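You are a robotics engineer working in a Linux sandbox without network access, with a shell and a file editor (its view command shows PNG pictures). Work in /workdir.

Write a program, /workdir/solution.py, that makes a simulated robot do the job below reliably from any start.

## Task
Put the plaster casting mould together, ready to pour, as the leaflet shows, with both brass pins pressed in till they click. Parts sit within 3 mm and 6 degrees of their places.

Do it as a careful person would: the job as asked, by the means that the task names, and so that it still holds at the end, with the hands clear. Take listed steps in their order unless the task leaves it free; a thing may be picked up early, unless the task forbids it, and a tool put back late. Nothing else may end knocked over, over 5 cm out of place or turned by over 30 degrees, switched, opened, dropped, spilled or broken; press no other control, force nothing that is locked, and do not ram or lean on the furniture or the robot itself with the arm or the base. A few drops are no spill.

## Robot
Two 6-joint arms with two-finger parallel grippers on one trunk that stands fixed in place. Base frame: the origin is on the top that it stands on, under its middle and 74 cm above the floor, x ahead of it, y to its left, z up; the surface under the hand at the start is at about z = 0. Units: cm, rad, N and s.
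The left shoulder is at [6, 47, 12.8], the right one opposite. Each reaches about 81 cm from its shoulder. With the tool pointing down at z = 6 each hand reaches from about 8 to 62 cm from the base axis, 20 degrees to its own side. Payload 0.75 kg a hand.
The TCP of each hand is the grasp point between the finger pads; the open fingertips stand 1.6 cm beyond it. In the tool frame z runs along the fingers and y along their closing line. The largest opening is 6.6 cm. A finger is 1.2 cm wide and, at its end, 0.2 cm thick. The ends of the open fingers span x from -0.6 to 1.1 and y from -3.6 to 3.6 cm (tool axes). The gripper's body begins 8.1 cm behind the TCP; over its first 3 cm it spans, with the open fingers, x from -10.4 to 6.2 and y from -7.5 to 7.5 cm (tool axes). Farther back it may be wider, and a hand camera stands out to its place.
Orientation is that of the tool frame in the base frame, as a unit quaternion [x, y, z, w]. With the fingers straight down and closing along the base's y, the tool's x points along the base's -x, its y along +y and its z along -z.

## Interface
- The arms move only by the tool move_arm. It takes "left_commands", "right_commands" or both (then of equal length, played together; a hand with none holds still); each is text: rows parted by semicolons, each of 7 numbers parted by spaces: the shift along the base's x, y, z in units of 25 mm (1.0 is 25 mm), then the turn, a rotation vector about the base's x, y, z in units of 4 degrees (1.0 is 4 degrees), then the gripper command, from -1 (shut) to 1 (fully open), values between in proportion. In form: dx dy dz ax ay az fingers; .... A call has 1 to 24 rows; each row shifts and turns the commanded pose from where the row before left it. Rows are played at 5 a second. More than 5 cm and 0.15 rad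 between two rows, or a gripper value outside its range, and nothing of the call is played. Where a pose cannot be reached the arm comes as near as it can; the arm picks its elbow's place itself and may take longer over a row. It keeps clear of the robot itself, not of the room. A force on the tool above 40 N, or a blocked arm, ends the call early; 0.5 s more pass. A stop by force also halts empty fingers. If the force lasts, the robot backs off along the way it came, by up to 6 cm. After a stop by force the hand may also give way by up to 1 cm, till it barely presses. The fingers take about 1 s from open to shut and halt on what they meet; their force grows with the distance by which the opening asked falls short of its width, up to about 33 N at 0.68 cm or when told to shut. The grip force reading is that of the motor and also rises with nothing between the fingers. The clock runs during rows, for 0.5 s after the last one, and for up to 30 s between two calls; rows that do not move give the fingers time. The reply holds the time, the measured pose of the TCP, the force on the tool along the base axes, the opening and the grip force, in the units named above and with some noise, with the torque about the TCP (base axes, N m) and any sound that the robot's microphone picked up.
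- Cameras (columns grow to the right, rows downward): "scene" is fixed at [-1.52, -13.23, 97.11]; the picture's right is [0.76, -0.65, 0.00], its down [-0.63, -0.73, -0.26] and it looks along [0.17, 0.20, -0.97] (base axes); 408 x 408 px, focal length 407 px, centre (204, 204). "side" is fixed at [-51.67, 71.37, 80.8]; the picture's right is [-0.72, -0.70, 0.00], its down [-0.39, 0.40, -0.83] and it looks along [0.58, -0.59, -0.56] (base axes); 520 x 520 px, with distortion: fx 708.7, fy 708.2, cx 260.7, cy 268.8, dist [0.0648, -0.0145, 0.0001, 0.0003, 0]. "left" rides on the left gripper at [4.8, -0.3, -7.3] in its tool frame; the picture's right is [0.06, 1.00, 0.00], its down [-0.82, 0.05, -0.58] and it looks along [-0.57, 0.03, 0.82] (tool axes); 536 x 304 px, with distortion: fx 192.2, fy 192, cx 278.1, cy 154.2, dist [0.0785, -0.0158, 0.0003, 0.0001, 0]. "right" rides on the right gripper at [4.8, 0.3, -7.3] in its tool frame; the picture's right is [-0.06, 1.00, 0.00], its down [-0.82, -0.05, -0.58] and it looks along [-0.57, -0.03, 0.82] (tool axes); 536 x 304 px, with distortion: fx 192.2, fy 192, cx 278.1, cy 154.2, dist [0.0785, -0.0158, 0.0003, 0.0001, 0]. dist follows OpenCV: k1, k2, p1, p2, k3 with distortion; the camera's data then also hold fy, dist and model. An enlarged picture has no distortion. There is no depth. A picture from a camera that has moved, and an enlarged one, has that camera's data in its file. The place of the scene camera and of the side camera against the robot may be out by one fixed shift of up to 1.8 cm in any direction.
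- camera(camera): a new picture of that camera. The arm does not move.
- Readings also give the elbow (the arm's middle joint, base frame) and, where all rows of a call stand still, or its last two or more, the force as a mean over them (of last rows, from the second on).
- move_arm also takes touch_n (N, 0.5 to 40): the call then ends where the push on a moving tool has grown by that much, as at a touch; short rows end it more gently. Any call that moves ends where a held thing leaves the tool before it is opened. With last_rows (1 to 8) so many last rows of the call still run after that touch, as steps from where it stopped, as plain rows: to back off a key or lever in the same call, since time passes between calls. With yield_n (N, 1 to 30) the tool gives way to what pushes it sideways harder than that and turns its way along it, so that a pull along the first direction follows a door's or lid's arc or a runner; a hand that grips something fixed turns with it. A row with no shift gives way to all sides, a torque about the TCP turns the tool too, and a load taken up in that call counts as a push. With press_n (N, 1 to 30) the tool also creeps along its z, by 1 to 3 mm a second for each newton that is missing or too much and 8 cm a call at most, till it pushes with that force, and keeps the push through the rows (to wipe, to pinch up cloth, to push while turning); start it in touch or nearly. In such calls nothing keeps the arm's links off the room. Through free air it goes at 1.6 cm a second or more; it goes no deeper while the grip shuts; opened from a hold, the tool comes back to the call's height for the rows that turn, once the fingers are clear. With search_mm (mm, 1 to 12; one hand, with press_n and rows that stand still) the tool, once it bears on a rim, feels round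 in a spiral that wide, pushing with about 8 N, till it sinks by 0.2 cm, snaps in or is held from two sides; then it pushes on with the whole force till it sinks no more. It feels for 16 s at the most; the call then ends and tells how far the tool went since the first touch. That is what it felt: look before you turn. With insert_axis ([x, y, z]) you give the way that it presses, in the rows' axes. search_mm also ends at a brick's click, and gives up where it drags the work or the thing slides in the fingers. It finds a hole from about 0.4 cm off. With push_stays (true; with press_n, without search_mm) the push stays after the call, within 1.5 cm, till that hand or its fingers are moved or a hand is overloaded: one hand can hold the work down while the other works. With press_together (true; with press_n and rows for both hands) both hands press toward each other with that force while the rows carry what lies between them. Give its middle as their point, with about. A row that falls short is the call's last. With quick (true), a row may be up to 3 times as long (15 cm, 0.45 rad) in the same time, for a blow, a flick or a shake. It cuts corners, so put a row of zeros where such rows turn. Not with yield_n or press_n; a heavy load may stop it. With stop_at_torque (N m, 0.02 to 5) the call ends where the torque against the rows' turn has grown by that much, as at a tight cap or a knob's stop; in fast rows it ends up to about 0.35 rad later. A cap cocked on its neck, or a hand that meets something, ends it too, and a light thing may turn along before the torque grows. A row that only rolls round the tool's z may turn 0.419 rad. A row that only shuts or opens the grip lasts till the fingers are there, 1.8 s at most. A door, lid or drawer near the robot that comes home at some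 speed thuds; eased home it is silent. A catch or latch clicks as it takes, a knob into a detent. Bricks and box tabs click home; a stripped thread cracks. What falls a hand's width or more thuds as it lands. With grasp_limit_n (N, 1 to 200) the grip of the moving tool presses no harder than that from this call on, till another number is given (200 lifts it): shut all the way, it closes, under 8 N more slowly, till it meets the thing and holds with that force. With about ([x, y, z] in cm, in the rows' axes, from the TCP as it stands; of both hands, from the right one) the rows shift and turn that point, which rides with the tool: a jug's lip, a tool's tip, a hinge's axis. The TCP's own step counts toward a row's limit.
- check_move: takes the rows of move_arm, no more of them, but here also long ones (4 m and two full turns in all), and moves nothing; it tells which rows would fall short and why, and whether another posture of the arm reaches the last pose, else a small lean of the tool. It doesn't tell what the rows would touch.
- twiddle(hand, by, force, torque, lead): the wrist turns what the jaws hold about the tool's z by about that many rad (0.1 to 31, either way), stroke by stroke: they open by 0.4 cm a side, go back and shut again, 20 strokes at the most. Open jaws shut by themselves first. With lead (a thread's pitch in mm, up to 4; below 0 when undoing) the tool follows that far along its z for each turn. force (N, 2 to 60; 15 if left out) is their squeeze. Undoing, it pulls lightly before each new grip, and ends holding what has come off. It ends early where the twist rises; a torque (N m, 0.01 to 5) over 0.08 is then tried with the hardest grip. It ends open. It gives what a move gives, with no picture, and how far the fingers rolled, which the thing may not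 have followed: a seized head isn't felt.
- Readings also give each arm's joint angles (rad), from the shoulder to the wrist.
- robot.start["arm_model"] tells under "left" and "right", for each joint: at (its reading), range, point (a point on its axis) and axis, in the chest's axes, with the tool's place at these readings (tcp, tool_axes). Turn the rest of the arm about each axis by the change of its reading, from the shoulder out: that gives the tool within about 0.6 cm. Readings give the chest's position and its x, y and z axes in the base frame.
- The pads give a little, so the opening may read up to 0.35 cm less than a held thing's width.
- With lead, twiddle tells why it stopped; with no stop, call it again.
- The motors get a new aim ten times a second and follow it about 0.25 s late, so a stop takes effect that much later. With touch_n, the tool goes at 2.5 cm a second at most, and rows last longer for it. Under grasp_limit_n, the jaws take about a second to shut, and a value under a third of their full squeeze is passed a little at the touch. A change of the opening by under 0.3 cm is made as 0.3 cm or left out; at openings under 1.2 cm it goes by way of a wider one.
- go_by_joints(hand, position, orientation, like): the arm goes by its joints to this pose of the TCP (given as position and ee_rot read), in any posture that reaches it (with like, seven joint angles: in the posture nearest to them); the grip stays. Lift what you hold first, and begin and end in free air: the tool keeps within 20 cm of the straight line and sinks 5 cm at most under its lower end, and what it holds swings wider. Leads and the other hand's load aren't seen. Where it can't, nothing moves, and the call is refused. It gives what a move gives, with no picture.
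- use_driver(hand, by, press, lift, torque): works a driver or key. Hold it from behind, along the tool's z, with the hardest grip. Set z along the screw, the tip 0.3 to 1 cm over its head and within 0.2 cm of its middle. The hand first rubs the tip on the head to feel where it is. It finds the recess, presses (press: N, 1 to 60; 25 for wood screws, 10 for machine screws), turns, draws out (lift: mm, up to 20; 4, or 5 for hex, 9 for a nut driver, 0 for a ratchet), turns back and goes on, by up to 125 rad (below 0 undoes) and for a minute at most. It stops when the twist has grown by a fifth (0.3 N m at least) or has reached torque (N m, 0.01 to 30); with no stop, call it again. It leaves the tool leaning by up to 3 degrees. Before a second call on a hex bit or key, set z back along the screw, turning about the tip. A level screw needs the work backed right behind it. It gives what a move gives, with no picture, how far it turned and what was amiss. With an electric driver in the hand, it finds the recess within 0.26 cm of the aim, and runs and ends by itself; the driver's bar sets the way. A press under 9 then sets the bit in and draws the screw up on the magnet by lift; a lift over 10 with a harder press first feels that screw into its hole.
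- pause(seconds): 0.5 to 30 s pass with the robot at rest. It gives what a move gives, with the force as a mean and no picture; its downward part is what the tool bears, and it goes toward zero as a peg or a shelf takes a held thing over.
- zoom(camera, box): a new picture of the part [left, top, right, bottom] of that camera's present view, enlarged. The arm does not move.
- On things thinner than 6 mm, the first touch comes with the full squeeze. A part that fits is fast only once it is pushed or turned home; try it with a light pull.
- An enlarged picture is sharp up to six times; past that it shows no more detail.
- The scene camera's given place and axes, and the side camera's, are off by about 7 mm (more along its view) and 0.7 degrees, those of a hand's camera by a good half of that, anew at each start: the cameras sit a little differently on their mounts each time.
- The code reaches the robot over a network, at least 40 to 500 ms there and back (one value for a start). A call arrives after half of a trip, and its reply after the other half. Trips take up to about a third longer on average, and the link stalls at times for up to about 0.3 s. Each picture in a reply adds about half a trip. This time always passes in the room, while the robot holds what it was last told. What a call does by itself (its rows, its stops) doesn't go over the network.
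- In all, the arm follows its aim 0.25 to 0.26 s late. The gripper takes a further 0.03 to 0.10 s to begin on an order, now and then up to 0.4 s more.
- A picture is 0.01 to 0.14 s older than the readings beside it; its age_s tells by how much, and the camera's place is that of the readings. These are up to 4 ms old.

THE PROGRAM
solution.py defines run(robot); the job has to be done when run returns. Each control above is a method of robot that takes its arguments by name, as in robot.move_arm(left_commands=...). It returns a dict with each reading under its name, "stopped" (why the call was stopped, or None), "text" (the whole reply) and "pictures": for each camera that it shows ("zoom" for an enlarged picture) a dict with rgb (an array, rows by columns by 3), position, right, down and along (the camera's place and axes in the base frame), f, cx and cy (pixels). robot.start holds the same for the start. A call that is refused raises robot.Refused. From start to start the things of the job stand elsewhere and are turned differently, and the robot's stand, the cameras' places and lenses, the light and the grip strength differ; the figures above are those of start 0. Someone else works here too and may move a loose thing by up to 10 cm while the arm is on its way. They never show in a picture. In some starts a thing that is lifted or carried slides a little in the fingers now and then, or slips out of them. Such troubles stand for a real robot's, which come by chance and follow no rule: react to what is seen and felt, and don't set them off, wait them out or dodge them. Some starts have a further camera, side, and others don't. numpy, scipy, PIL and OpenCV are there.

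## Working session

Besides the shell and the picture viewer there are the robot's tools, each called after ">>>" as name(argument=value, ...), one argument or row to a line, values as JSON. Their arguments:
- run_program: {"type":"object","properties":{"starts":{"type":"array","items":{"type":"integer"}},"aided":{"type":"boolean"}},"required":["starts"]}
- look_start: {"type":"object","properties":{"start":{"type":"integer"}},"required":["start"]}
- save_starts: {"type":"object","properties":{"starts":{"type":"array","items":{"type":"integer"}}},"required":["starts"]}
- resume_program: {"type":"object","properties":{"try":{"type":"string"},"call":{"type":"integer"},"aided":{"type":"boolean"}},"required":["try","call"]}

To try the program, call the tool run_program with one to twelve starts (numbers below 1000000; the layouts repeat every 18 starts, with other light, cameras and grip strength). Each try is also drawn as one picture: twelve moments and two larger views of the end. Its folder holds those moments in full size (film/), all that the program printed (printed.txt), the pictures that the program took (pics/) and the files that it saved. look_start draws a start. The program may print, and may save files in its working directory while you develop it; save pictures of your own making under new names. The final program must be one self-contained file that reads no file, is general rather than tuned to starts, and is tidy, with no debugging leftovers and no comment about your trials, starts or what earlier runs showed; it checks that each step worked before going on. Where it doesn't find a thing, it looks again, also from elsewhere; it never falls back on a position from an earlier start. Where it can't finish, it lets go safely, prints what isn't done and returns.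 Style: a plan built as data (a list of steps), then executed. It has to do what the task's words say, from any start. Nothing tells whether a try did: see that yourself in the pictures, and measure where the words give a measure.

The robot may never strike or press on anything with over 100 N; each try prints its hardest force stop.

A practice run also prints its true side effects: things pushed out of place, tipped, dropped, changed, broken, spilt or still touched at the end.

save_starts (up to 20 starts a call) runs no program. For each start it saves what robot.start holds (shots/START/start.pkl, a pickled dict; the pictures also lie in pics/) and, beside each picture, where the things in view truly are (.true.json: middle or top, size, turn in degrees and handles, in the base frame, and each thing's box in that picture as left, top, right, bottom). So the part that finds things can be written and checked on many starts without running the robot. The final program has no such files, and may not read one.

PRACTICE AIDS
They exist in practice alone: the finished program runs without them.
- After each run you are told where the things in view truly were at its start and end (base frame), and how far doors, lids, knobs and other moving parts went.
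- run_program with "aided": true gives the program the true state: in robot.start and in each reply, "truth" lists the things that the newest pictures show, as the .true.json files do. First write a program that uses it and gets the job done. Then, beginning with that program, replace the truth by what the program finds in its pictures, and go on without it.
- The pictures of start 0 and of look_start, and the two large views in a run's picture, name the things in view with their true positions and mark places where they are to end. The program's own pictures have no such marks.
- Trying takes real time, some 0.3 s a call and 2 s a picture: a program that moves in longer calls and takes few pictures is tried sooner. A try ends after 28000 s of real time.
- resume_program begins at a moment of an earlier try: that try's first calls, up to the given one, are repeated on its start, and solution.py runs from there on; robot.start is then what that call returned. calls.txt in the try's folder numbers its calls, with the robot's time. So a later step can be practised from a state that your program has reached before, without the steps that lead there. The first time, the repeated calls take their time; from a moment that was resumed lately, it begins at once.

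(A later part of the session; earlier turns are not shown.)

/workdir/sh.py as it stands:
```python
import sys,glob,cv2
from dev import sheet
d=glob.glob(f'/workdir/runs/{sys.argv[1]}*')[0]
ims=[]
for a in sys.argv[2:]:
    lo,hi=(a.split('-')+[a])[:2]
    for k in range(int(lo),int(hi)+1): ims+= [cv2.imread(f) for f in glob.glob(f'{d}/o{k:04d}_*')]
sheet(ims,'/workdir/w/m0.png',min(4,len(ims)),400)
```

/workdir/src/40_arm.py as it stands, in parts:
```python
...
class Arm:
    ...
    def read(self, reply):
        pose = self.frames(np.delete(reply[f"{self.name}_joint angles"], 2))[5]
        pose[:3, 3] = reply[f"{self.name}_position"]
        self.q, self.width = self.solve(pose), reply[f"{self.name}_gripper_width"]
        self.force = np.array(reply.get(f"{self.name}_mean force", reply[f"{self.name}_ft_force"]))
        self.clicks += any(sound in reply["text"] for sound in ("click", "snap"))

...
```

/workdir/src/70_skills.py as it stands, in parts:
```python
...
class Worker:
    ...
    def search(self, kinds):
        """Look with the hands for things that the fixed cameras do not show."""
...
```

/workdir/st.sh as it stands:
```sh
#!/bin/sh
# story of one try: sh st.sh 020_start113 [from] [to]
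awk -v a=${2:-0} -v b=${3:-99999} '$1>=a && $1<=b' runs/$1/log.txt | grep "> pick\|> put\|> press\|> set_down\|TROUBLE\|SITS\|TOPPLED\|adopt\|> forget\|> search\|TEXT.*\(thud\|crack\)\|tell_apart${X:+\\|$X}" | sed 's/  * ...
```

```bash
cd /workdir && awk '$1>=519 && $1<=556' runs/023_start204/log.txt | grep "clamp\|travel" | cut -c1-150; awk '$1>=298 && $1<=384' runs/023_start210/log.txt | grep -v "None q\| pin \| collar \| funnel \| clamp " | cut -c1-250
```

```text
 519  958.7     > forget clamp@[ 40.5 -46.9   5. ]
 528  963.8     o205 scene clamp True q0.83 seen0.61 d0 mm [ 0.  0. -0.] deg [ 0.  0. -0.] sd [0.4 0.3 0.7]
 528  963.8     identify clamp [ 41.  -43.9   0.8] 0.78
 528  963.8     o206 scene clamp True q0.80 seen1.00 d0 mm [-1.2 -1.3 -2.5] deg [-0.5  0.   0.1] sd [3.7 4.3 7.7]
 528  963.8     tell_apart scene clamp@[ 40.8 -44.4   1. ] [-0.24 -0.97 -0.01] -> [-0.24 -0.97 -0.01] 
 528  963.8     adopt clamp@[ 40.8 -44.4   1. ] tilt 91
 528  963.8 > advance second clamp
 528  963.8   > make_sure clamp@[ 40.7 -44.4   0.9]
 528  963.8   > pick T(clamp@[ 40.7 -44.4   0.9] cost 15.4 right lean 90 w4.0 stop P([ 44.2 -33.7   2.8] z[-0.17 -0.98  0.  ] x[-0. -0. -1.]))
 528  963.8     > travel right P([ 45.2 -45.5   6.1] z[-0.48  0.12 -0.87] x[-0.84  0.21  0.5 ]) 4.90
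 531 1001.5     o207 right clamp False q0.88 seen1.00 d12 mm [-2.9 -0.2 -5.4] deg [-1.5 11.5  1.2] sd [0.5 0.3 1.4]
 532 1001.5     o208 scene clamp True q0.78 seen0.93 d0 mm [-0.  -0.1 -0.5] deg [-1.3 -1.1  0.9] sd [1.1 1.2 2.2]
 533 1001.5     o209 side clamp True q0.73 seen0.98 d1 mm [-0.2 -0.2  0. ] deg [ 1.3  0.2 -0.3] sd [0.5 1.1 0.8]
 533 1001.5     > forget clamp@[ 40.7 -44.4   0.9]
 533 1001.5     TROUBLE the clamp is not where it was thought to be
 541 1006.9     o215 scene clamp True q0.83 seen0.61 d0 mm [ 0.  0. -0.] deg [ 0.  0. -0.] sd [0.4 0.3 0.7]
 541 1006.9     identify clamp [53.9 -5.9 13.6] 0.59
 542 1006.9     identify clamp [53.9 -5.9 13.6] 0.58
 542 1006.9     identify clamp [ 24.8 -48.6   0.8] 0.42
 543 1006.9     identify clamp [ 24.8 -48.6   0.8] 0.50
 543 1006.9     identify clamp [ 40.8 -47.    0.8] 0.40
 543 1006.9     identify clamp [33.  11.1  0.8] 0.39
 543 1006.9     identify clamp [46.2 -8.7  0.8] 0.16
 543 1006.9     identify clamp [ 47.2 -10.8   0.8] 0.15
 548 1006.9     o220 side clamp True q0.83 seen0.64 d0 mm [ 0. -0.  0.] deg [-0.  0.  0.] sd [0.4 0.5 0.5]
 548 1006.9     identify clamp [50.9 -6.9  6.4] 0.81
 548 1006.9     o221 side clamp True q0.83 seen0.41 d0 mm [-0.8 -1.8 -1.6] deg [-0.1  0.6  0.5] sd [3.8 6.7 5.9]
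 548 1006.9     tell_apart side clamp@[51.1 -7.3  8.1] [-0.01 -0.01  1.  ] -> [-0.01 -0.01  1.  ] ambiguous
 548 1006.9     adopt clamp@[51.1 -7.3  8.1] tilt 1
 548 1006.9 > advance second clamp
 548 1006.9   > make_sure clamp@[52.7 -4.6 10.6]
 548 1006.9     > travel right P([47.2 -4.7 16.4] z[ 0.64  0.   -0.77] x[-0.77  0.   -0.64]) 6.60
 552 1051.3     o222 right clamp False q0.15 seen0.82 d3 mm [-3.3 -7.2 -5. ] deg [ 0.9  0.2 -0.5] sd [1.2 0.4 0.8]
 553 1051.3     o223 scene clamp None q0.31 seen0.74 d19 mm [ -8.6 -11.7  -7.8] deg [ 0.  -3.5  0.3] sd [1.1 1.8 2.1]
 554 1051.3     o224 side clamp True q0.60 seen0.82 d4 mm [0.4 0.7 0.6] deg [ 3.7 -3.  -1.6] sd [2.1 3.8 3.3]
 554 1051.3     > forget clamp@[52.7 -4.5 10.6]
 554 1051.3     TROUBLE the clamp is not where it was thought to be
 298  544.7     push 1.15 lim 7 -> 1.13  0,1,-1.7|1,0,3 0,2,-2.7|1,-1,3 -1,3,-4.6|1,-0,2 -1,4,-6.7|2,-0,2 -1,4,-8.5|2,-0,2 -1,5,-10.1|0,0,3
 298  544.7     push 0.00 lim 4 -> 0.00  
 299  546.5     jaws 0.00 -> 5.17
 301  549.0     o114 right half True q0.76 seen1.00 d1 mm [-1.9 -0.  -0. ] deg [ 0.1  0.  -0.1] sd [0.1 0.2 0.2]
 301  549.0   > put right G([16.29  2.41  4.  ])
 301  549.0     > travel right P([13.3  3.1 17.1] z[-0.33  0.07 -0.94] x[ 0.92 -0.19 -0.34])
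 303  555.5     o115 right half True q0.77 seen1.00 d0 mm [-0.1 -0.  -0. ] deg [0. 0. 0.] sd [0.2 0.1 0.2]
 304  555.5     o115 scene foot True q0.92 seen0.07 d0 mm [-0.  -0.   0.1] deg [-0.  -0.1  0.1] sd [0.2 0.2 0.6]
 304  555.5     o115 scene half True q0.72 seen0.05 d1 mm [0.9 0.1 0.3] deg [ 0.2  0.1 -0.1] sd [0.3 0.2 1.2]
 305  555.5     o116 side foot True q0.86 seen0.44 d0 mm [ 0.1 -0.   0.1] deg [-0.  0. -0.] sd [0.4 0.5 0.7]
 305  555.5     o117 side half True q0.72 seen1.00 d0 mm [-0.1  0.1  0.5] deg [ 0.1 -0.1 -0.1] sd [0.4 0.5 0.6]
 308  561.1     settle 3 calls miss mm [ 0.2 -1.2 -2.6] 0.6deg
 311  564.9     settle 3 calls miss mm [-0.1  0.4 -0.9] 0.5deg
 312  564.9     o118 right half True q0.77 seen1.00 d0 mm [-0.1 -0.  -0. ] deg [-0. -0.  0.] sd [0.2 0.1 0.2]
 321  577.2     settle 9 calls miss mm [0.8 0.1 0.5] 0.4deg
 322  577.2     o119 right half True q0.76 seen1.00 d6 mm [-0.5  0.1 -0.3] deg [0.2 1.3 0.1] sd [0.2 0.1 0.2]
 330  588.4     settle 8 calls miss mm [-1.3  0.4 -0.3] 0.7deg
 330  588.4     HELD half right true-believed [-1.7  0.4  0.8] ray [-0.67  0.13 -0.73] closing [-0.2  -0.98  0.01] tilt 3 vs 0.8 axis [0.   0.01 1.  ]
 347  609.6     push 3.42 lim 5 -> 3.78  1,1,-0.4|2,1,9 3,1,-1.7|3,1,10 4,1,-2.0|3,2,12 10,-1,-5.9|5,3,13 11,-1,-7.0|6,2,13 12,-2,-8.3|5,1,12 12,-2,-8.6|5,1,12 16,-3,-11.2|6,-0,12 19,-3,-14.7|7,-1,12 19,-3,-15.3|7,-1,12 21,-3,-17.3|8,-0,12 21,-4,-17.
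 347  609.6     > let_go right foot@[16.3  2.4  2.6]
 348  611.2       jaws 6.40 -> 6.35
 350  615.3     > inspect right half@[14.8  3.   8.2]
 351  616.8       jaws 6.60 -> 6.38
 352  616.8       o120 right foot True q0.60 seen0.21 d0 mm [-0.  -0.   0.1] deg [0.  0.  0.1] sd [0.6 0.3 0.5]
 352  616.8       o121 right half True q0.59 seen0.98 d0 mm [0.2 0.  0. ] deg [ 0.  -0.1 -0. ] sd [0.2 0.4 0.4]
 352  616.8       o122 right half False q0.17 seen1.00 d8 mm [-0.6  2.2  2. ] deg [ 0.  -0.1  0.3] sd [0.7 0.4 0.6]
 352  616.8       > travel right P([16.2  0.5 17. ] z[-0.26  0.22 -0.94] x[ 0.72 -0.6  -0.34]) 6.60
 353  622.1         jaws 6.60 -> 6.38
 354  622.1       o123 right foot True q0.57 seen0.21 d1 mm [ 0.  -0.1  0.3] deg [ 0.  -0.1  0.2] sd [0.6 0.3 0.4]
 354  622.1       o124 right half True q0.59 seen0.56 d0 mm [0.2 0.  0. ] deg [-0. -0.  0.] sd [0.3 0.4 0.5]
 354  622.1       o126 right half False q0.15 seen1.00 d3 mm [-1.1 -2.9 -0.2] deg [-0.   0.  -2.7] sd [0.8 0.5 1. ]
 354  622.1       > travel right P([16.3 -1.3 16.2] z[-0.32  0.56 -0.77] x[-0.38  0.66  0.64]) 6.60
 356  635.8         jaws 6.60 -> 6.38
 357  635.8       o128 right half True q0.61 seen0.35 d0 mm [-0.3  0.1 -0.1] deg [-0.   0.   0.1] sd [0.3 0.4 0.6]
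 357  635.8       o131 right half False q0.17 seen0.98 d15 mm [ 5.  -2.6 -1.9] deg [0.2 0.5 4.2] sd [0.4 0.5 1.3]
 357  635.8       > forget half@[12.9  3.1  9.1]
 357  635.8       TROUBLE the half has not stayed where it was put
 357  635.8 > take_stock
 357  635.8   > get_clear right
 357  635.8   > get_clear left
 357  635.8   > survey
 369  648.2     o133 scene foot True q0.77 seen1.00 d20 mm [-17.5   3.7   0.1] deg [-0.  -0.   0.3] sd [0.3 0.3 0.6]
 369  648.2     o135 scene half True q0.72 seen1.00 d0 mm [-0.1  0.1  0.1] deg [0.1 0.1 0.1] sd [0.2 0.2 0.8]
 369  648.2     identify half [36.  41.4  0.8] 0.22
 369  648.2     identify half [24.5  2.7  0.8] 0.28
 369  648.2     identify half [22.7 43.8  0.8] 0.15
 369  648.2     identify half [ 1.9 -8.   0.8] 0.15
 369  648.2     identify half [ 31.4 -40.1   0.8] 0.20
 369  648.2     identify half [24.7 -7.1  0.8] 0.21
 369  648.2     identify half [35.  33.9  0.8] 0.18
 369  648.2     identify half [26.6 48.5  0.8] 0.23
 369  648.2     identify half [ 23.  -11.7   0.8] 0.19
 369  648.2     identify half [ 34.2 -25.    0.8] 0.28
 369  648.2     identify half [27.  39.4  0.8] 0.17
 369  648.2     identify half [26.5 -3.5  0.8] 0.18
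 369  648.2     identify half [36.9 42.4  0.8] 0.18
 369  648.2     identify half [ 1.8 -5.5  0.8] 0.18
 369  648.2     identify half [26.7  1.8  0.8] 0.50
 369  648.2     identify half [ 27.9 -35.8   0.8] 0.31
 369  648.2     identify half [ 29.  -10.1   0.8] 0.31
 369  648.2     identify half [-0.1 -8.7  0.8] 0.25
 369  648.2     identify half [ 26.4 -49.6   0.8] 0.28
 369  648.2     identify half [15.   2.5  4. ] 0.56
 369  648.2     identify half [48.4 13.5  0.8] 0.49
 374  648.2     o141 side foot True q0.60 seen0.95 d1 mm [ 0.4 -0.1  0. ] deg [-0.  -0.  -0.1] sd [0.4 0.5 0.6]
 374  648.2     o143 side half True q0.61 seen1.00 d0 mm [0.1 0.2 0. ] deg [-0. -0. -0.] sd [0.5 0.4 0.7]
 374  648.2     identify half [ -5.2 -23.    0.8] 0.20
 374  648.2     identify half [  2.3 -35.1   0.8] 0.20
 374  648.2     identify half [56.7  5.5  0.8] 0.12
 374  648.2     identify half [-1.   5.9  0.8] 0.16
 374  648.2     identify half [ -2.3 -41.7   0.8] 0.39
 374  648.2     identify half [ -2.2 -30.4   0.8] 0.27
 374  648.2     identify half [ 28.  -37.2   0.8] 0.23
 374  648.2     identify half [ -4.1 -24.9   0.8] 0.40
 374  648.2     identify half [37.5  5.8  0.8] 0.27
 374  648.2     identify half [ -2.7 -41.8   0.8] 0.16
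 374  648.2     identify half [ -3.6 -11.3   0.8] 0.39
 374  648.2     identify half [ 6.2 20.4  0.8] 0.19
 374  648.2     identify half [-4.2 15.3  0.8] 0.33
 374  648.2     identify half [4.8 2.  0.8] 0.12
 374  648.2     identify half [ 36.6 -53.8   0.8] 0.21
 374  648.2     identify half [24.1 27.8  0.8] 0.46
 374  648.2     identify half [38.5 15.3  0.8] 0.42
 374  648.2     identify half [ -2.7 -35.9   0.8] 0.21
 374  648.2     identify half [-0.  12.9  0.8] 0.20
 374  648.2     identify half [ -5.9 -18.7   0.8] 0.25
 374  648.2     identify half [ 22.7 -51.2   0.8] 0.24
 374  648.2   > search [half]
 374  648.2     > travel right P([22.7  0.2 18.3] z[-0.6   0.22 -0.77] x[-0.72  0.26  0.64]) 6.60
 376  710.1       jaws 6.60 -> 6.38
 377  710.1     o149 right foot True q0.71 seen0.98 d0 mm [ 0.6 -0.1 -0.1] deg [-0.  -0.  -0.1] sd [0.4 0.4 0.6]
 377  710.1     o150 right half True q0.57 seen0.94 d1 mm [-0.6 -0.1 -0.1] deg [-0.  -0.   0.1] sd [0.3 0.4 0.6]
 377  710.1     identify half [24.  -4.9  0.8] 0.13
 377  710.1     identify half [28.8  1.6  0.8] 0.24
 377  710.1     identify half [ 26.7 -10.9   0.8] 0.17
 377  710.1     identify half [18.5 -2.3  4. ] 0.10
 377  710.1     identify half [26.4  7.8  0.8] 0.18
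 377  710.1     identify half [34.9  3.2  0.8] 0.26
 377  710.1     identify half [ 16.  -10.5   0.8] 0.02
 377  710.1     identify half [26.8 -2.8  0.8] 0.18
 377  710.1     identify half [23.3 -8.8  0.8] 0.15
 377  710.1     identify half [31.9  6.1  0.8] 0.19
 377  710.1     identify half [ 10.8 -13.8   0.8] 0.12
 377  710.1     identify half [20.9 -3.   4. ] 0.25
 377  710.1     identify half [ 6.3 -9.7  0.8] 0.13
 377  710.1     identify half [19.3  8.1  4. ] 0.10
 377  710.1     identify half [31.7  3.3  0.8] 0.30
 377  710.1     identify half [26.6 -8.2  0.8] 0.24
 377  710.1     identify half [26.6 -1.9  0.8] 0.26
 377  710.1     identify half [ 11.6 -12.3   0.8] 0.46
 377  710.1     identify half [ 11.5 -19.    0.8] 0.54
 377  710.1     identify half [20.3  1.3  4. ] 0.28
 377  710.1     identify half [24.4 18.7  0.8] 0.19
 377  710.1     > travel left P([19.2 10.7 18. ] z[-0.17 -0.3  -0.94] x[ 0.47  0.81 -0.34]) 6.60
 382  756.8       jaws 6.60 -> 6.6
 383  756.8     o153 left foot True q0.58 seen0.97 d2 mm [ 1.5 -0.2  0.1] deg [-0.1 -0.2  0.1] sd [0.4 0.3 0.5]
 383  756.8     identify half [ 16.4 -19.6   0.8] 0.30
 383  756.8     identify half [25.5  3.   0.8] 0.17
 383  756.8     identify half [ 15.  -11.9   0.8] 0.14
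 383  756.8     identify half [10.3  9.7  4. ] 0.11
 383  756.8     identify half [  1.5 -12.3   0.8] 0.13
 383  756.8     identify half [31.7  2.1  0.8] 0.20
 383  756.8     identify half [4.4 9.1 0.8] 0.16
 383  756.8     identify half [ 16.6 -21.3   0.8] 0.33
 383  756.8     identify half [ 3.4 14.9  0.8] 0.30
 383  756.8     identify half [28.5 -1.8  0.8] 0.27
 383  756.8     identify half [ -1.1 -11.8   0.8] 0.18
 383  756.8     identify half [ 4.3 -7.2  0.8] 0.12
 383  756.8     identify half [ 36.9 -17.6   0.8] 0.25
 383  756.8     identify half [24.3 -6.9  0.8] 0.14
 383  756.8     identify half [ 33.4 -11.2   0.8] 0.28
 383  756.8     identify half [28.  -5.6  0.8] 0.32
 383  756.8     identify half [21.7  4.3  4. ] 0.27
 383  756.8     identify half [0.5 9.9 0.8] 0.13
 383  756.8     identify half [ 16.4 -22.    0.8] 0.37
 383  756.8     identify half [-6.9  8.4  0.8] 0.24
 383  756.8     identify half [ -6.4 -12.1   0.8] 0.64
 383  756.8     o157 left half True q0.63 seen0.73 d0 mm [ 0.9 -0.5 -0. ] deg [-0.2  0.2  0. ] sd [5.8 7.6 4.4]
 383  756.8     adopt half@[ -6.7 -13.2   2. ] tilt 119
 384  756.8     o158 left half True q0.63 seen0.79 d0 mm [ 1.5  0.7 -0.3] deg [ 0.3 -0.  -1. ] sd [2.7 1.9 1. ]
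 384  756.8 > advance first half
 384  756.8   > make_sure half@[18.6 19.1  6.3]
 384  756.8   > make_sure half@[ -7.2 -14.3   1.4]
 384  756.8   > pick T(half@[18.6 19.1  6.3] cost 6.4 left lean 40 w2.6 )
 384  756.8     > travel left P([17.7 12.9 13.8] z[-0.13  0.63 -0.76] x[-0.15  0.75  0.64]) 3.50
```

```bash
cd /workdir && cat t33.py; python3 t33.py 023_start210 301 352 right half; python3 sh.py 023_start210 114 115 117 118 119 121 122 126
```

```text
import pickle,sys,numpy as np
np.set_printoptions(precision=2,suppress=True,linewidth=200)
rec=pickle.load(open(f'runs/{sys.argv[1]}/rec.pkl','rb')); h=sys.argv[4]; kind=sys.argv[5] if len(sys.argv)>5 else None
for k in range(int(sys.argv[2]),int(sys.argv[3])+1):
    n,kw,r=rec[k]
    T=r.get('truth') or []; T=T['things'] if isinstance(T,dict) else T
    tr=[(t['centre'],t['tilt']) for t in T if kind and kind in t['name']]
    if f'{h}_position' in r: print(k,r[f'{h}_position'],np.round(r.get(f'{h}_mean force',r[f'{h}_ft_force'])),r[f'{h}_gripper_width'],r[f'{h}_grip_force'],len(kw.get(f'{h}_commands','').split(';')),tr,[l for l in r['text'].splitlines() if 'heard' in l or 'stopped' in l])
    else: print(k,n,tr)
301 camera [([14.2, -25.8, 10.2], 0), ([19.4, 19.1, 6.3], 0)]
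302 [13.77, 3.68, 16.8] [-3. -9. -4.] 5.17 33.4 18 [([12.3, 3.7, 12.8], 1), ([19.4, 19.1, 6.3], 0)] []
303 camera [([12.3, 3.7, 12.8], 1), ([19.4, 19.1, 6.3], 0)]
304 zoom [([12.3, 3.8, 12.8], 1), ([19.4, 19.1, 6.3], 0)]
305 zoom [([12.3, 3.8, 12.8], 1), ([19.4, 19.1, 6.3], 0)]
306 [14.3, 3.31, 16.58] [ 3. 10. -1.] 5.17 33.3 3 [([12.9, 3.3, 12.5], 1), ([19.4, 19.1, 6.3], 0)] []
307 [14.24, 3.22, 17.16] [ 4. 11. -0.] 5.17 33.1 3 [([12.8, 3.3, 13.1], 1), ([19.4, 19.1, 6.3], 0)] []
308 [14.24, 3.24, 17.26] [ 2.  7. -2.] 5.17 32.4 3 [([12.8, 3.3, 13.2], 1), ([19.4, 19.1, 6.3], 0)] []
309 [14.63, 3.22, 16.69] [ 4. 12. -0.] 5.17 33.2 3 [([13.2, 3.3, 12.6], 0), ([19.4, 19.1, 6.3], 0)] []
310 [14.63, 3.21, 16.7] [ 3.  7. -2.] 5.17 33.2 3 [([13.2, 3.3, 12.7], 0), ([19.4, 19.1, 6.3], 0)] []
311 [14.58, 3.19, 16.43] [ 3. 11. -1.] 5.17 33.4 3 [([13.2, 3.3, 12.4], 0), ([19.4, 19.1, 6.3], 0)] []
312 camera [([13.2, 3.3, 12.4], 0), ([19.4, 19.1, 6.3], 0)]
313 [14.86, 3.19, 16.35] [-4. -8. -3.] 5.17 33.0 3 [([13.5, 3.3, 12.3], 0), ([19.4, 19.1, 6.3], 0)] []
314 [14.88, 3.21, 16.34] [-1. -2.  1.] 5.17 33.3 3 [([13.5, 3.3, 12.3], 0), ([19.4, 19.1, 6.3], 0)] []
315 [14.89, 3.2, 16.33] [-2. -7.  0.] 5.17 32.4 3 [([13.5, 3.3, 12.3], 0), ([19.4, 19.1, 6.3], 0)] []
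316 [14.89, 3.18, 16.32] [-2. -6.  2.] 5.17 32.6 3 [([13.5, 3.3, 12.3], 0), ([19.4, 19.1, 6.3], 0)] []
317 [14.92, 3.17, 16.34] [-1. -2.  6.] 5.17 33.7 3 [([13.5, 3.3, 12.3], 0), ([19.4, 19.1, 6.3], 0)] []
318 [14.96, 3.19, 16.32] [-0. -0.  7.] 5.17 33.1 3 [([13.5, 3.3, 12.3], 0), ([19.4, 19.1, 6.3], 0)] []
319 [15.09, 3.2, 16.25] [ 0. -2.  8.] 5.18 33.2 3 [([13.6, 3.3, 12.3], 1), ([19.4, 19.1, 6.3], 0)] []
320 [15.1, 3.15, 16.13] [2. 2. 8.] 5.17 33.1 3 [([13.6, 3.2, 12.2], 2), ([19.4, 19.1, 6.3], 0)] []
321 [15.1, 3.15, 16.12] [1. 1. 8.] 5.17 33.3 3 [([13.6, 3.2, 12.2], 2), ([19.4, 19.1, 6.3], 0)] []
322 camera [([13.6, 3.2, 12.2], 2), ([19.4, 19.1, 6.3], 0)]
323 [15.2, 3.1, 16.02] [-1. -7.  4.] 5.17 33.2 3 [([13.7, 3.2, 12.1], 3), ([19.4, 19.1, 6.3], 0)] []
324 [15.18, 3.12, 16.03] [-1. -8.  4.] 5.17 33.0 3 [([13.7, 3.2, 12.1], 3), ([19.4, 19.1, 6.3], 0)] []
325 [15.02, 3.17, 16.03] [ 0. -5.  4.] 5.17 32.9 3 [([13.5, 3.2, 12.1], 3), ([19.4, 19.1, 6.3], 0)] []
326 [14.99, 3.2, 16.03] [ 0. -4.  4.] 5.17 33.1 3 [([13.5, 3.3, 12.1], 3), ([19.4, 19.1, 6.3], 0)] []
327 [14.88, 3.25, 16.04] [-1. -7.  4.] 5.17 33.5 3 [([13.4, 3.3, 12.1], 3), ([19.4, 19.1, 6.3], 0)] []
328 [14.86, 3.28, 16.04] [-1. -8.  2.] 5.17 33.5 3 [([13.3, 3.3, 12.1], 3), ([19.4, 19.1, 6.3], 0)] []
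329 [14.84, 3.28, 16.04] [-0. -5.  4.] 5.17 33.0 3 [([13.3, 3.3, 12.1], 3), ([19.4, 19.1, 6.3], 0)] []
330 [14.81, 3.27, 16.02] [ 1. -2.  4.] 5.17 32.8 3 [([13.3, 3.3, 12.1], 3), ([19.4, 19.1, 6.3], 0)] []
331 [14.89, 3.34, 15.97] [2. 1. 9.] 5.17 33.0 3 [([13.4, 3.4, 12.1], 3), ([19.4, 19.1, 6.3], 0)] []
332 [15.07, 3.28, 15.84] [ 3.  1. 10.] 5.17 32.6 3 [([13.5, 3.4, 12.0], 5), ([19.4, 19.1, 6.3], 0)] []
333 [15.11, 3.28, 15.8] [ 3.  2. 12.] 5.17 32.8 3 [([13.5, 3.4, 12.0], 6), ([19.4, 19.1, 6.3], 0)] []
334 [15.68, 3.16, 15.4] [ 5.  3. 13.] 5.18 33.2 3 [([13.9, 3.3, 11.8], 11), ([19.4, 19.1, 6.3], 0)] []
335 [15.79, 3.14, 15.29] [ 6.  2. 13.] 5.17 33.0 3 [([14.0, 3.3, 11.8], 13), ([19.4, 19.1, 6.3], 0)] []
336 [15.92, 3.12, 15.16] [ 5.  1. 12.] 5.17 32.8 3 [([14.0, 3.3, 11.7], 14), ([19.4, 19.1, 6.3], 0)] []
337 [15.93, 3.13, 15.13] [ 5.  1. 12.] 5.17 32.6 3 [([14.0, 3.3, 11.7], 15), ([19.4, 19.1, 6.3], 0)] []
338 [16.25, 3.04, 14.86] [ 6. -0. 12.] 5.17 32.9 3 [([14.3, 3.2, 11.6], 18), ([19.4, 19.1, 6.3], 0)] []
339 [16.57, 2.98, 14.51] [ 7. -1. 12.] 5.18 33.1 3 [([14.5, 3.2, 11.4], 22), ([19.4, 19.1, 6.3], 0)] []
340 [16.59, 2.99, 14.44] [ 7. -1. 12.] 5.18 32.9 3 [([14.5, 3.2, 11.4], 23), ([19.4, 19.1, 6.3], 0)] []
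341 [16.73, 2.97, 14.24] [ 8. -0. 12.] 5.17 33.0 3 [([14.6, 3.2, 11.3], 25), ([19.4, 19.1, 6.3], 0)] []
342 [16.76, 2.97, 14.18] [ 7. -1. 12.] 5.17 33.6 3 [([14.6, 3.2, 11.3], 25), ([19.4, 19.1, 6.3], 0)] []
343 [17.04, 2.88, 13.82] [ 8.  0. 11.] 5.17 33.4 3 [([14.8, 3.1, 11.1], 29), ([19.4, 19.1, 6.3], 0)] []
344 [17.11, 2.89, 13.67] [ 8. -1. 12.] 5.17 32.9 3 [([14.9, 3.1, 11.1], 31), ([19.4, 19.1, 6.3], 0)] []
345 [17.17, 2.88, 13.51] [ 8. -1. 11.] 5.17 33.1 3 [([15.0, 3.1, 11.0], 32), ([19.4, 19.1, 6.3], 0)] []
346 [17.0, 2.89, 13.06] [7. 1. 9.] 5.18 32.7 3 [([14.7, 3.2, 10.7], 36), ([19.4, 19.1, 6.3], 0)] []
347 [16.79, 2.98, 12.19] [ 7. -0.  8.] 5.19 32.9 3 [([14.4, 3.3, 10.3], 44), ([19.4, 19.1, 6.3], 0)] []
348 [15.99, 3.11, 12.07] [6. 3. 6.] 6.35 0.0 4 [([14.5, 3.2, 9.8], 54), ([19.4, 19.1, 6.3], 0)] []
349 [16.62, 2.84, 14.02] [-1. -0. -3.] 6.38 0.0 8 [([16.1, 2.6, 8.4], 79), ([19.4, 19.1, 6.3], 0)] []
350 [17.54, 2.69, 16.26] [-4. -9. -3.] 6.38 0.1 6 [([16.1, 2.6, 8.4], 79), ([19.4, 19.1, 6.3], 0)] []
351 [17.56, 2.7, 16.27] [-4. -9. -3.] 6.38 0.1 4 [([16.1, 2.6, 8.4], 79), ([19.4, 19.1, 6.3], 0)] []
352 camera [([16.1, 2.6, 8.4], 79), ([19.4, 19.1, 6.3], 0)]
```

View /workdir/w/m0.png

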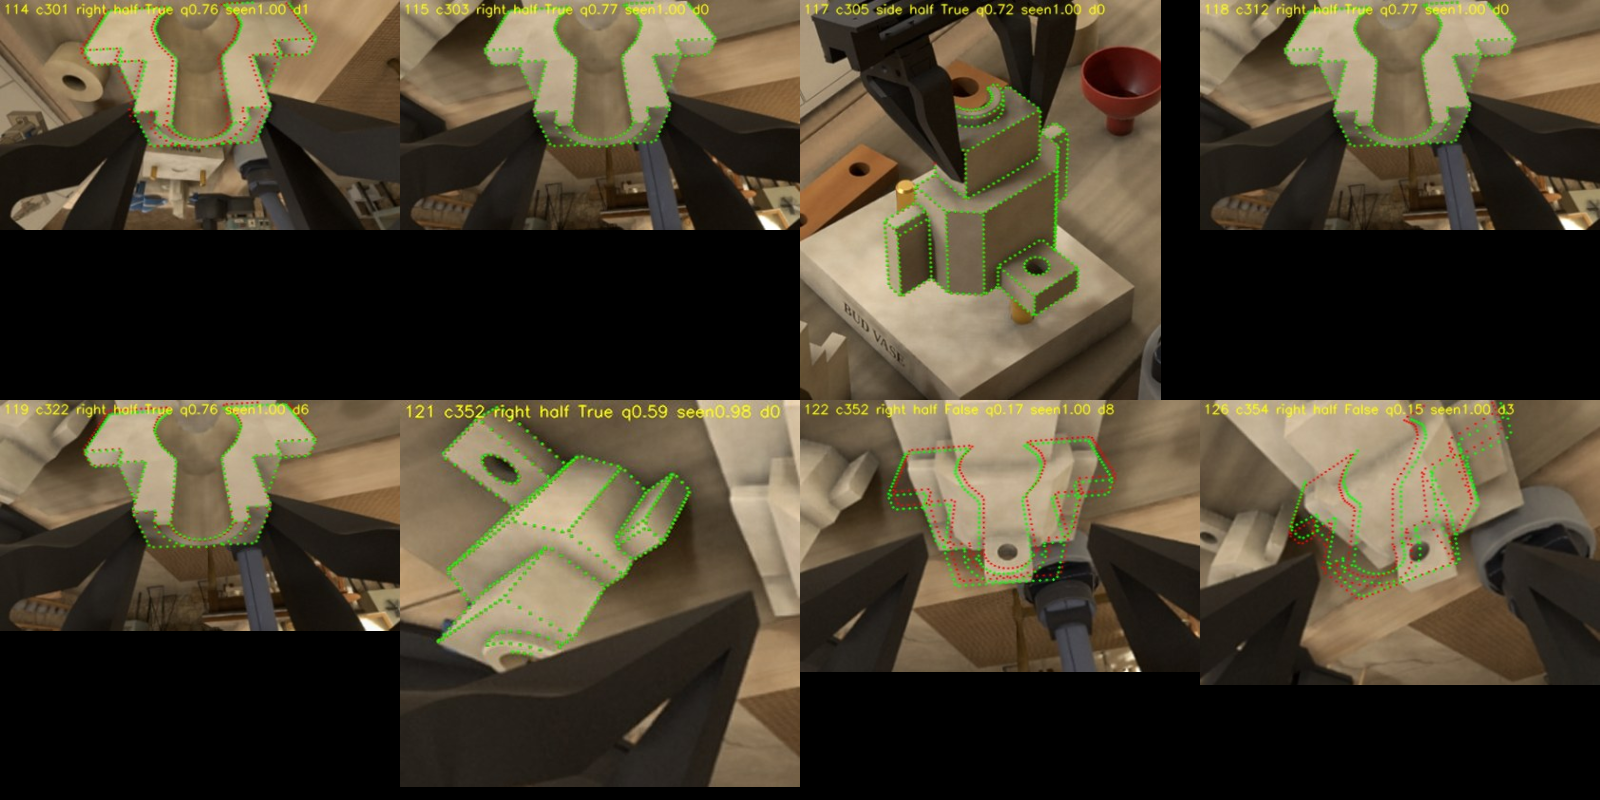

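```bash
cd /workdir && sh st.sh 023_start210 30 222;  python3 t33.py 023_start210 330 336 right pin; awk '$1>=60 && $1<=205' runs/023_start210/log.txt | grep -v "None q\| half \| collar \| funnel \| clamp " | grep -A24 "> press" | cut -c1-420
```

```text
38 (pin@[3.3 -12.5 0.6] cost 10.8 right lean 90 w4.0 stop P([21.3 -12.5 1.8]
59 > set_down right 4 poses
78 (pin@[21.3 -10.6 1.8] cost 2.9 right lean 61 w1.2 )
100 > put right G([10.96 3.56 2.61])
130 SITS first pin [-0.6 0.5 10.4] 1.0deg TRUE [-1. -1. 11.] t179
130 > press pin@[11. 3.5 5.6]
157 SITS first pin [-1.6 -0.2 -1.3] 0.4deg TRUE [-1. -1. 6.] t177
157 (pin@[26.9 -14.9 1.8] cost 14.1 right lean 80 w1.2 stop P([21.3 -12.5 1.8]
178 > set_down right 3 poses
193 (pin@[21.1 -10.2 1.8] cost 2.4 left lean 61 w1.2 )
222 > put left G([21.6 1.25 2.61])
330 [14.81, 3.27, 16.02] [ 1. -2.  4.] 5.17 32.8 3 [([22.3, 1.2, 4.6], 180), ([11.7, 3.6, 5.0], 178)] []
331 [14.89, 3.34, 15.97] [2. 1. 9.] 5.17 33.0 3 [([22.3, 1.2, 4.6], 180), ([11.7, 3.6, 5.0], 177)] []
332 [15.07, 3.28, 15.84] [ 3.  1. 10.] 5.17 32.6 3 [([22.3, 1.2, 4.6], 180), ([11.7, 3.6, 5.0], 177)] []
333 [15.11, 3.28, 15.8] [ 3.  2. 12.] 5.17 32.8 3 [([22.3, 1.2, 4.6], 180), ([11.6, 3.6, 5.0], 177)] []
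334 [15.68, 3.16, 15.4] [ 5.  3. 13.] 5.18 33.2 3 [([22.2, 1.2, 4.6], 180), ([11.6, 3.7, 5.0], 177)] []
335 [15.79, 3.14, 15.29] [ 6.  2. 13.] 5.17 33.0 3 [([22.2, 1.2, 4.6], 180), ([11.6, 3.7, 5.0], 176)] []
336 [15.92, 3.12, 15.16] [ 5.  1. 12.] 5.17 32.8 3 [([22.2, 1.2, 4.6], 180), ([11.6, 3.7, 5.0], 176)] []
 130  254.9   > press pin@[11.   3.5  5.6]
 130  254.9     > travel left P([11.6  3.6 12.6] z[-0.37 -0.08 -0.92] x[-0.9   0.27  0.34]) 0.00
 133  268.4       jaws 0.00 -> 0.0
 135  275.6       jaws 0.00 -> 0.0
 136  275.6     o67 left foot True q0.95 seen0.21 d0 mm [-0.  -0.1  0.3] deg [-0. -0. -0.] sd [0.2 0.3 0.5]
 137  277.7     settle 1 calls miss mm [ 0.7 -0.4  0.5] 0.4deg
 151  296.2     push 2.14 lim 33 -> 0.96  0,-0,-2.0|-0,-0,2 0,-0,-3.4|-0,-0,3 0,-1,-3.9|0,-1,4 2,-0,-5.8|0,1,6 2,-0,-6.2|-0,1,8 2,-0,-8.3|-0,-1,11 2,-1,-8.4|1,-3,14 2,-1,-8.5|1,-4,16 2,-1,-8.7|1,-2,20 3,-1,-8.9|-0,1,22 3,-1,-8.9|1,-3,28 3,-0,-9.1|0,-1,29 3,1,-9.6|0,-1,35 3,0,-8.3|-0,-0,2
 153  299.9     > inspect left pin@[11.   3.5  5.6]
 154  302.2       jaws 6.60 -> 6.6
 155  302.2       o68 left foot True q0.94 seen1.00 d0 mm [-0.  -0.2  0.2] deg [-0.   0.  -0.1] sd [0.2 0.2 0.4]
 155  302.2       o69 left pin True q0.80 seen0.66 d4 mm [ 2.3 -0.   0.2] deg [-0.   0.1  0.1] sd [0.4 0.4 1.1]
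 155  302.2       identify pin [11.2  3.5  4. ] 0.00
 156  302.2       o70 scene foot True q0.93 seen0.20 d2 mm [ 0.1 -0.  -0.2] deg [-0.1 -0.3 -0. ] sd [0.1 0.2 0.7]
 157  302.2       o71 side foot True q0.87 seen0.89 d0 mm [0.  0.1 0.2] deg [ 0.   0.1 -0. ] sd [0.5 0.7 0.9]
 157  302.2       o72 side pin True q0.70 seen0.61 d4 mm [-0.6 -0.1 -1.6] deg [-0.1  0.2 -0.3] sd [0.6 0.8 1.1]
 157  302.2     SITS first pin [-1.6 -0.2 -1.3] 0.4deg TRUE [-1. -1.  6.] t177 footerr [-7. -0.  0.]
 157  302.2 > advance second pin
 157  302.2   > make_sure pin@[ 26.9 -14.9   1.8]
 157  302.2   > pick T(pin@[ 26.9 -14.9   1.8] cost 14.1 right lean 80 w1.2 stop P([ 21.3 -12.5   1.8] z[0. 1. 0.] x[ 0.  0. -1.]))
 157  302.2     > travel right P([ 28.  -16.2   7.9] z[-0.12  0.14 -0.98] x[ 0.65 -0.73 -0.18]) 2.10
 160  320.2       jaws 2.10 -> 2.11
 162  327.6       jaws 2.10 -> 2.11
 163  327.6     o73 right pin True q0.80 seen1.00 d1 mm [-0.7 -0.7 -0.5] deg [-0.4 -0.2  1.2] sd [0.4 0.4 0.8]
 163  327.6     o74 right foot True q0.69 seen0.75 d2 mm [0.4 0.8 0.8] deg [ 0.2 -0.1 -0. ] sd [0.7 0.6 0.4]
 163  327.6     o76 right pin True q0.65 seen0.61 d0 mm [-0.2 -0.1  0. ] deg [-0.  0. -0.] sd [0.6 0.6 0.9]
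```

```bash
cd /workdir && python3 - <<'EOF'
import glob,re,numpy as np
F=[];
for f in sorted(glob.glob('runs/0[12][0-9]*/log.txt')):
    if int(f[5:8])<17: continue
    L=open(f).read().splitlines(); z=None
    for i,l in enumerate(L):
        m=re.search(r'travel \w+ P\(.*z\[(.*?)\]',l)
        if m: z=[float(x) for x in m.group(1).split()]
        if 'lim 33' in l:
            st=re.findall(r'(-?\d+),(-?\d+),(-?[\d.]+)\|(-?\d+),(-?\d+),(-?\d+)',l); st=np.array(st,float)
            if not len(st): continue
            k=st[:,5].argmax()
            if 'CLICK' in l: F.append((st[k,5],np.hypot(*st[k,:2]),np.degrees(np.arccos(-z[2]))))
            else: print(f[5:17],l[:6],'lean %.0f'%np.degrees(np.arccos(-z[2])),st[k],[x[x.index('SITS'):][:70] for x in L[i:i+25] if 'SITS' in x][:1])
F=np.array(F); print(len(F),np.percentile(F[:,0],[0,10,50,90,97,100]),np.percentile(F[:,1],[10,50,90,100]),np.percentile(F[:,2],[10,50,90,100]))
print(F[F[:,0]>=26].round())
EOF
```

```text
019_start11/  144   lean 11 [-0.  0. -9.  0. -1.  3.] ['SITS first pin [-1.3  2.1 -7.9] 4.0deg TRUE [-1. 14. -0.] t90 footerr ']
019_start11/  165   lean 11 [  1.   -0.  -10.3   0.    1.    4. ] ['SITS first pin [-1.8  1.9 -6.1] 2.0deg TRUE [-1. 14. -0.] t90 footerr ']
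019_start11/  180   lean 11 [-0.  -1.  -8.3  0.   0.   3. ] ['SITS first pin [-1.9  2.1 -6.4] 2.0deg TRUE [-1. 14.  0.] t90 footerr ']
019_start11/  196   lean 11 [ -0.    2.  -10.5  -0.   -2.    3. ] ['SITS first pin [-1.7  2.  -6.6] 2.2deg TRUE [-2. 14.  0.] t90 footerr ']
019_start11/  265   lean 11 [ 0.  -1.  -0.2 -0.  -0.   2. ] ['SITS first pin [-0.1  1.1 -1.9] 0.1deg TRUE [ 1. 13. -0.] t89 footerr ']
019_start11/  283   lean 11 [-1.  -1.  -3.4  1.  -1.   3. ] ['SITS first pin [-0.3  0.6 -7.4] 0.2deg TRUE [ 1. 13. -0.] t89 footerr ']
019_start11/  299   lean 11 [-1.   1.  -3.2  0.  -1.   3. ] ['SITS first pin [-0.1  0.7 -8. ] 0.3deg TRUE [ 1. 13. -0.] t89 footerr ']
019_start11/  321   lean 11 [ 0.   1.  -8.5 -0.  -2.   3. ] ['SITS first pin [ 0.8  0.3 -8.8] 0.3deg TRUE [ 1. 13. -0.] t89 footerr ']
019_start11/  393   lean 11 [ 1.  -1.  -8.6  2.  -1.   7. ] ['SITS first pin [ 1.6  2.  -9.4] 4.9deg TRUE [ 4. 17. -0.] t89 footerr ']
019_start11/  408   lean 11 [ 0.   1.  -4.7  0.  -1.   3. ] ['SITS first pin [ 1.6  1.9 -9.3] 5.5deg TRUE [ 4. 17.  0.] t89 footerr ']
019_start11/  429   lean 11 [-0.  0. -9.  0.  1.  4.] ['SITS first pin [ 1.6  2.  -9.2] 6.0deg TRUE [ 4. 17. -0.] t90 footerr ']
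019_start11/  447   lean 11 [-1.  -2.  -8.4  1.  -1.   5. ] ['SITS first pin [ 1.7  1.8 -9.2] 6.5deg TRUE [ 4. 17. -0.] t90 footerr ']
019_start9/l  117   lean 30 [-3. -1. -6. -1. -0. 35.] ['SITS first pin [-0.6  0.8  3. ] 0.2deg TRUE [-1.  1.  4.] t2 footerr [']
020_start119  567   lean 34 [ 2.   0.  -4.2  0.   2.  34. ] ['SITS first pin [ 0.3 -0.3  0.2] 0.3deg TRUE [0. 1. 0.] t1 footerr [ 4.']
020_start119  592   lean 34 [ 3. -0. -3. -0. -1. 35.] ['SITS first pin [ 0.1 -0.4  0.2] 0.1deg TRUE [0. 0. 0.] t1 footerr [ 4.']
020_start119  618   lean 14 [-0.   0.  -3.7  2.   1.  35. ] ['SITS second pin [-0.2 -0.1  0. ] 0.4deg TRUE [-0. -0.  0.] t180 footer']
020_start120  176   lean 22 [ 2.  -1.  -7.8 -1.   2.  35. ] ['SITS first pin [-1.9 -1.1  4.5] 1.4deg TRUE [-1. -2.  7.] t175 footerr']
020_start120  202   lean 22 [-0.   0.  -3.4 -1.   1.  37. ] ['SITS first pin [-1.2 -0.9  3.5] 0.8deg TRUE [-0. -2.  5.] t177 footerr']
020_start124  316   lean 8 [-1.   1.  -0.4 -1.   1.  36. ] ['SITS second pin [ 0.5 -1.7 -0.4] 0.2deg TRUE [ 1. -0.  0.] t1 footerr ']
020_start124  338   lean 8 [  0.   0.   0.   1. -13.  32.] ['SITS second pin [ 2.6 -1.4  0.1] 0.2deg TRUE [ 1. -0.  0.] t2 footerr ']
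020_start124  360   lean 8 [-0.  0.  0. -3. -8. 33.] ['SITS second pin [ 4.1 -1.9 -0. ] 0.3deg TRUE [ 0. -1.  0.] t2 footerr ']
020_start124  434   lean 0 [ 1.  0.  0.  0. -7. 35.] ['SITS first pin [ 0.7 -0.4  0.2] 0.6deg TRUE [ 1. -0.  0.] t179 footerr']
023_start210  151   lean 23 [ 3.   1.  -9.6  0.  -1.  35. ] ['SITS first pin [-1.6 -0.2 -1.3] 0.4deg TRUE [-1. -1.  6.] t177 footerr']
129 [ 9.   11.8  13.   20.   24.16 30.  ] [0.         1.41421356 2.23606798 4.12310563] [ 6.48769156 11.47834095 29.5413605  37.81448851]
[[30.  1. 22.]]
```

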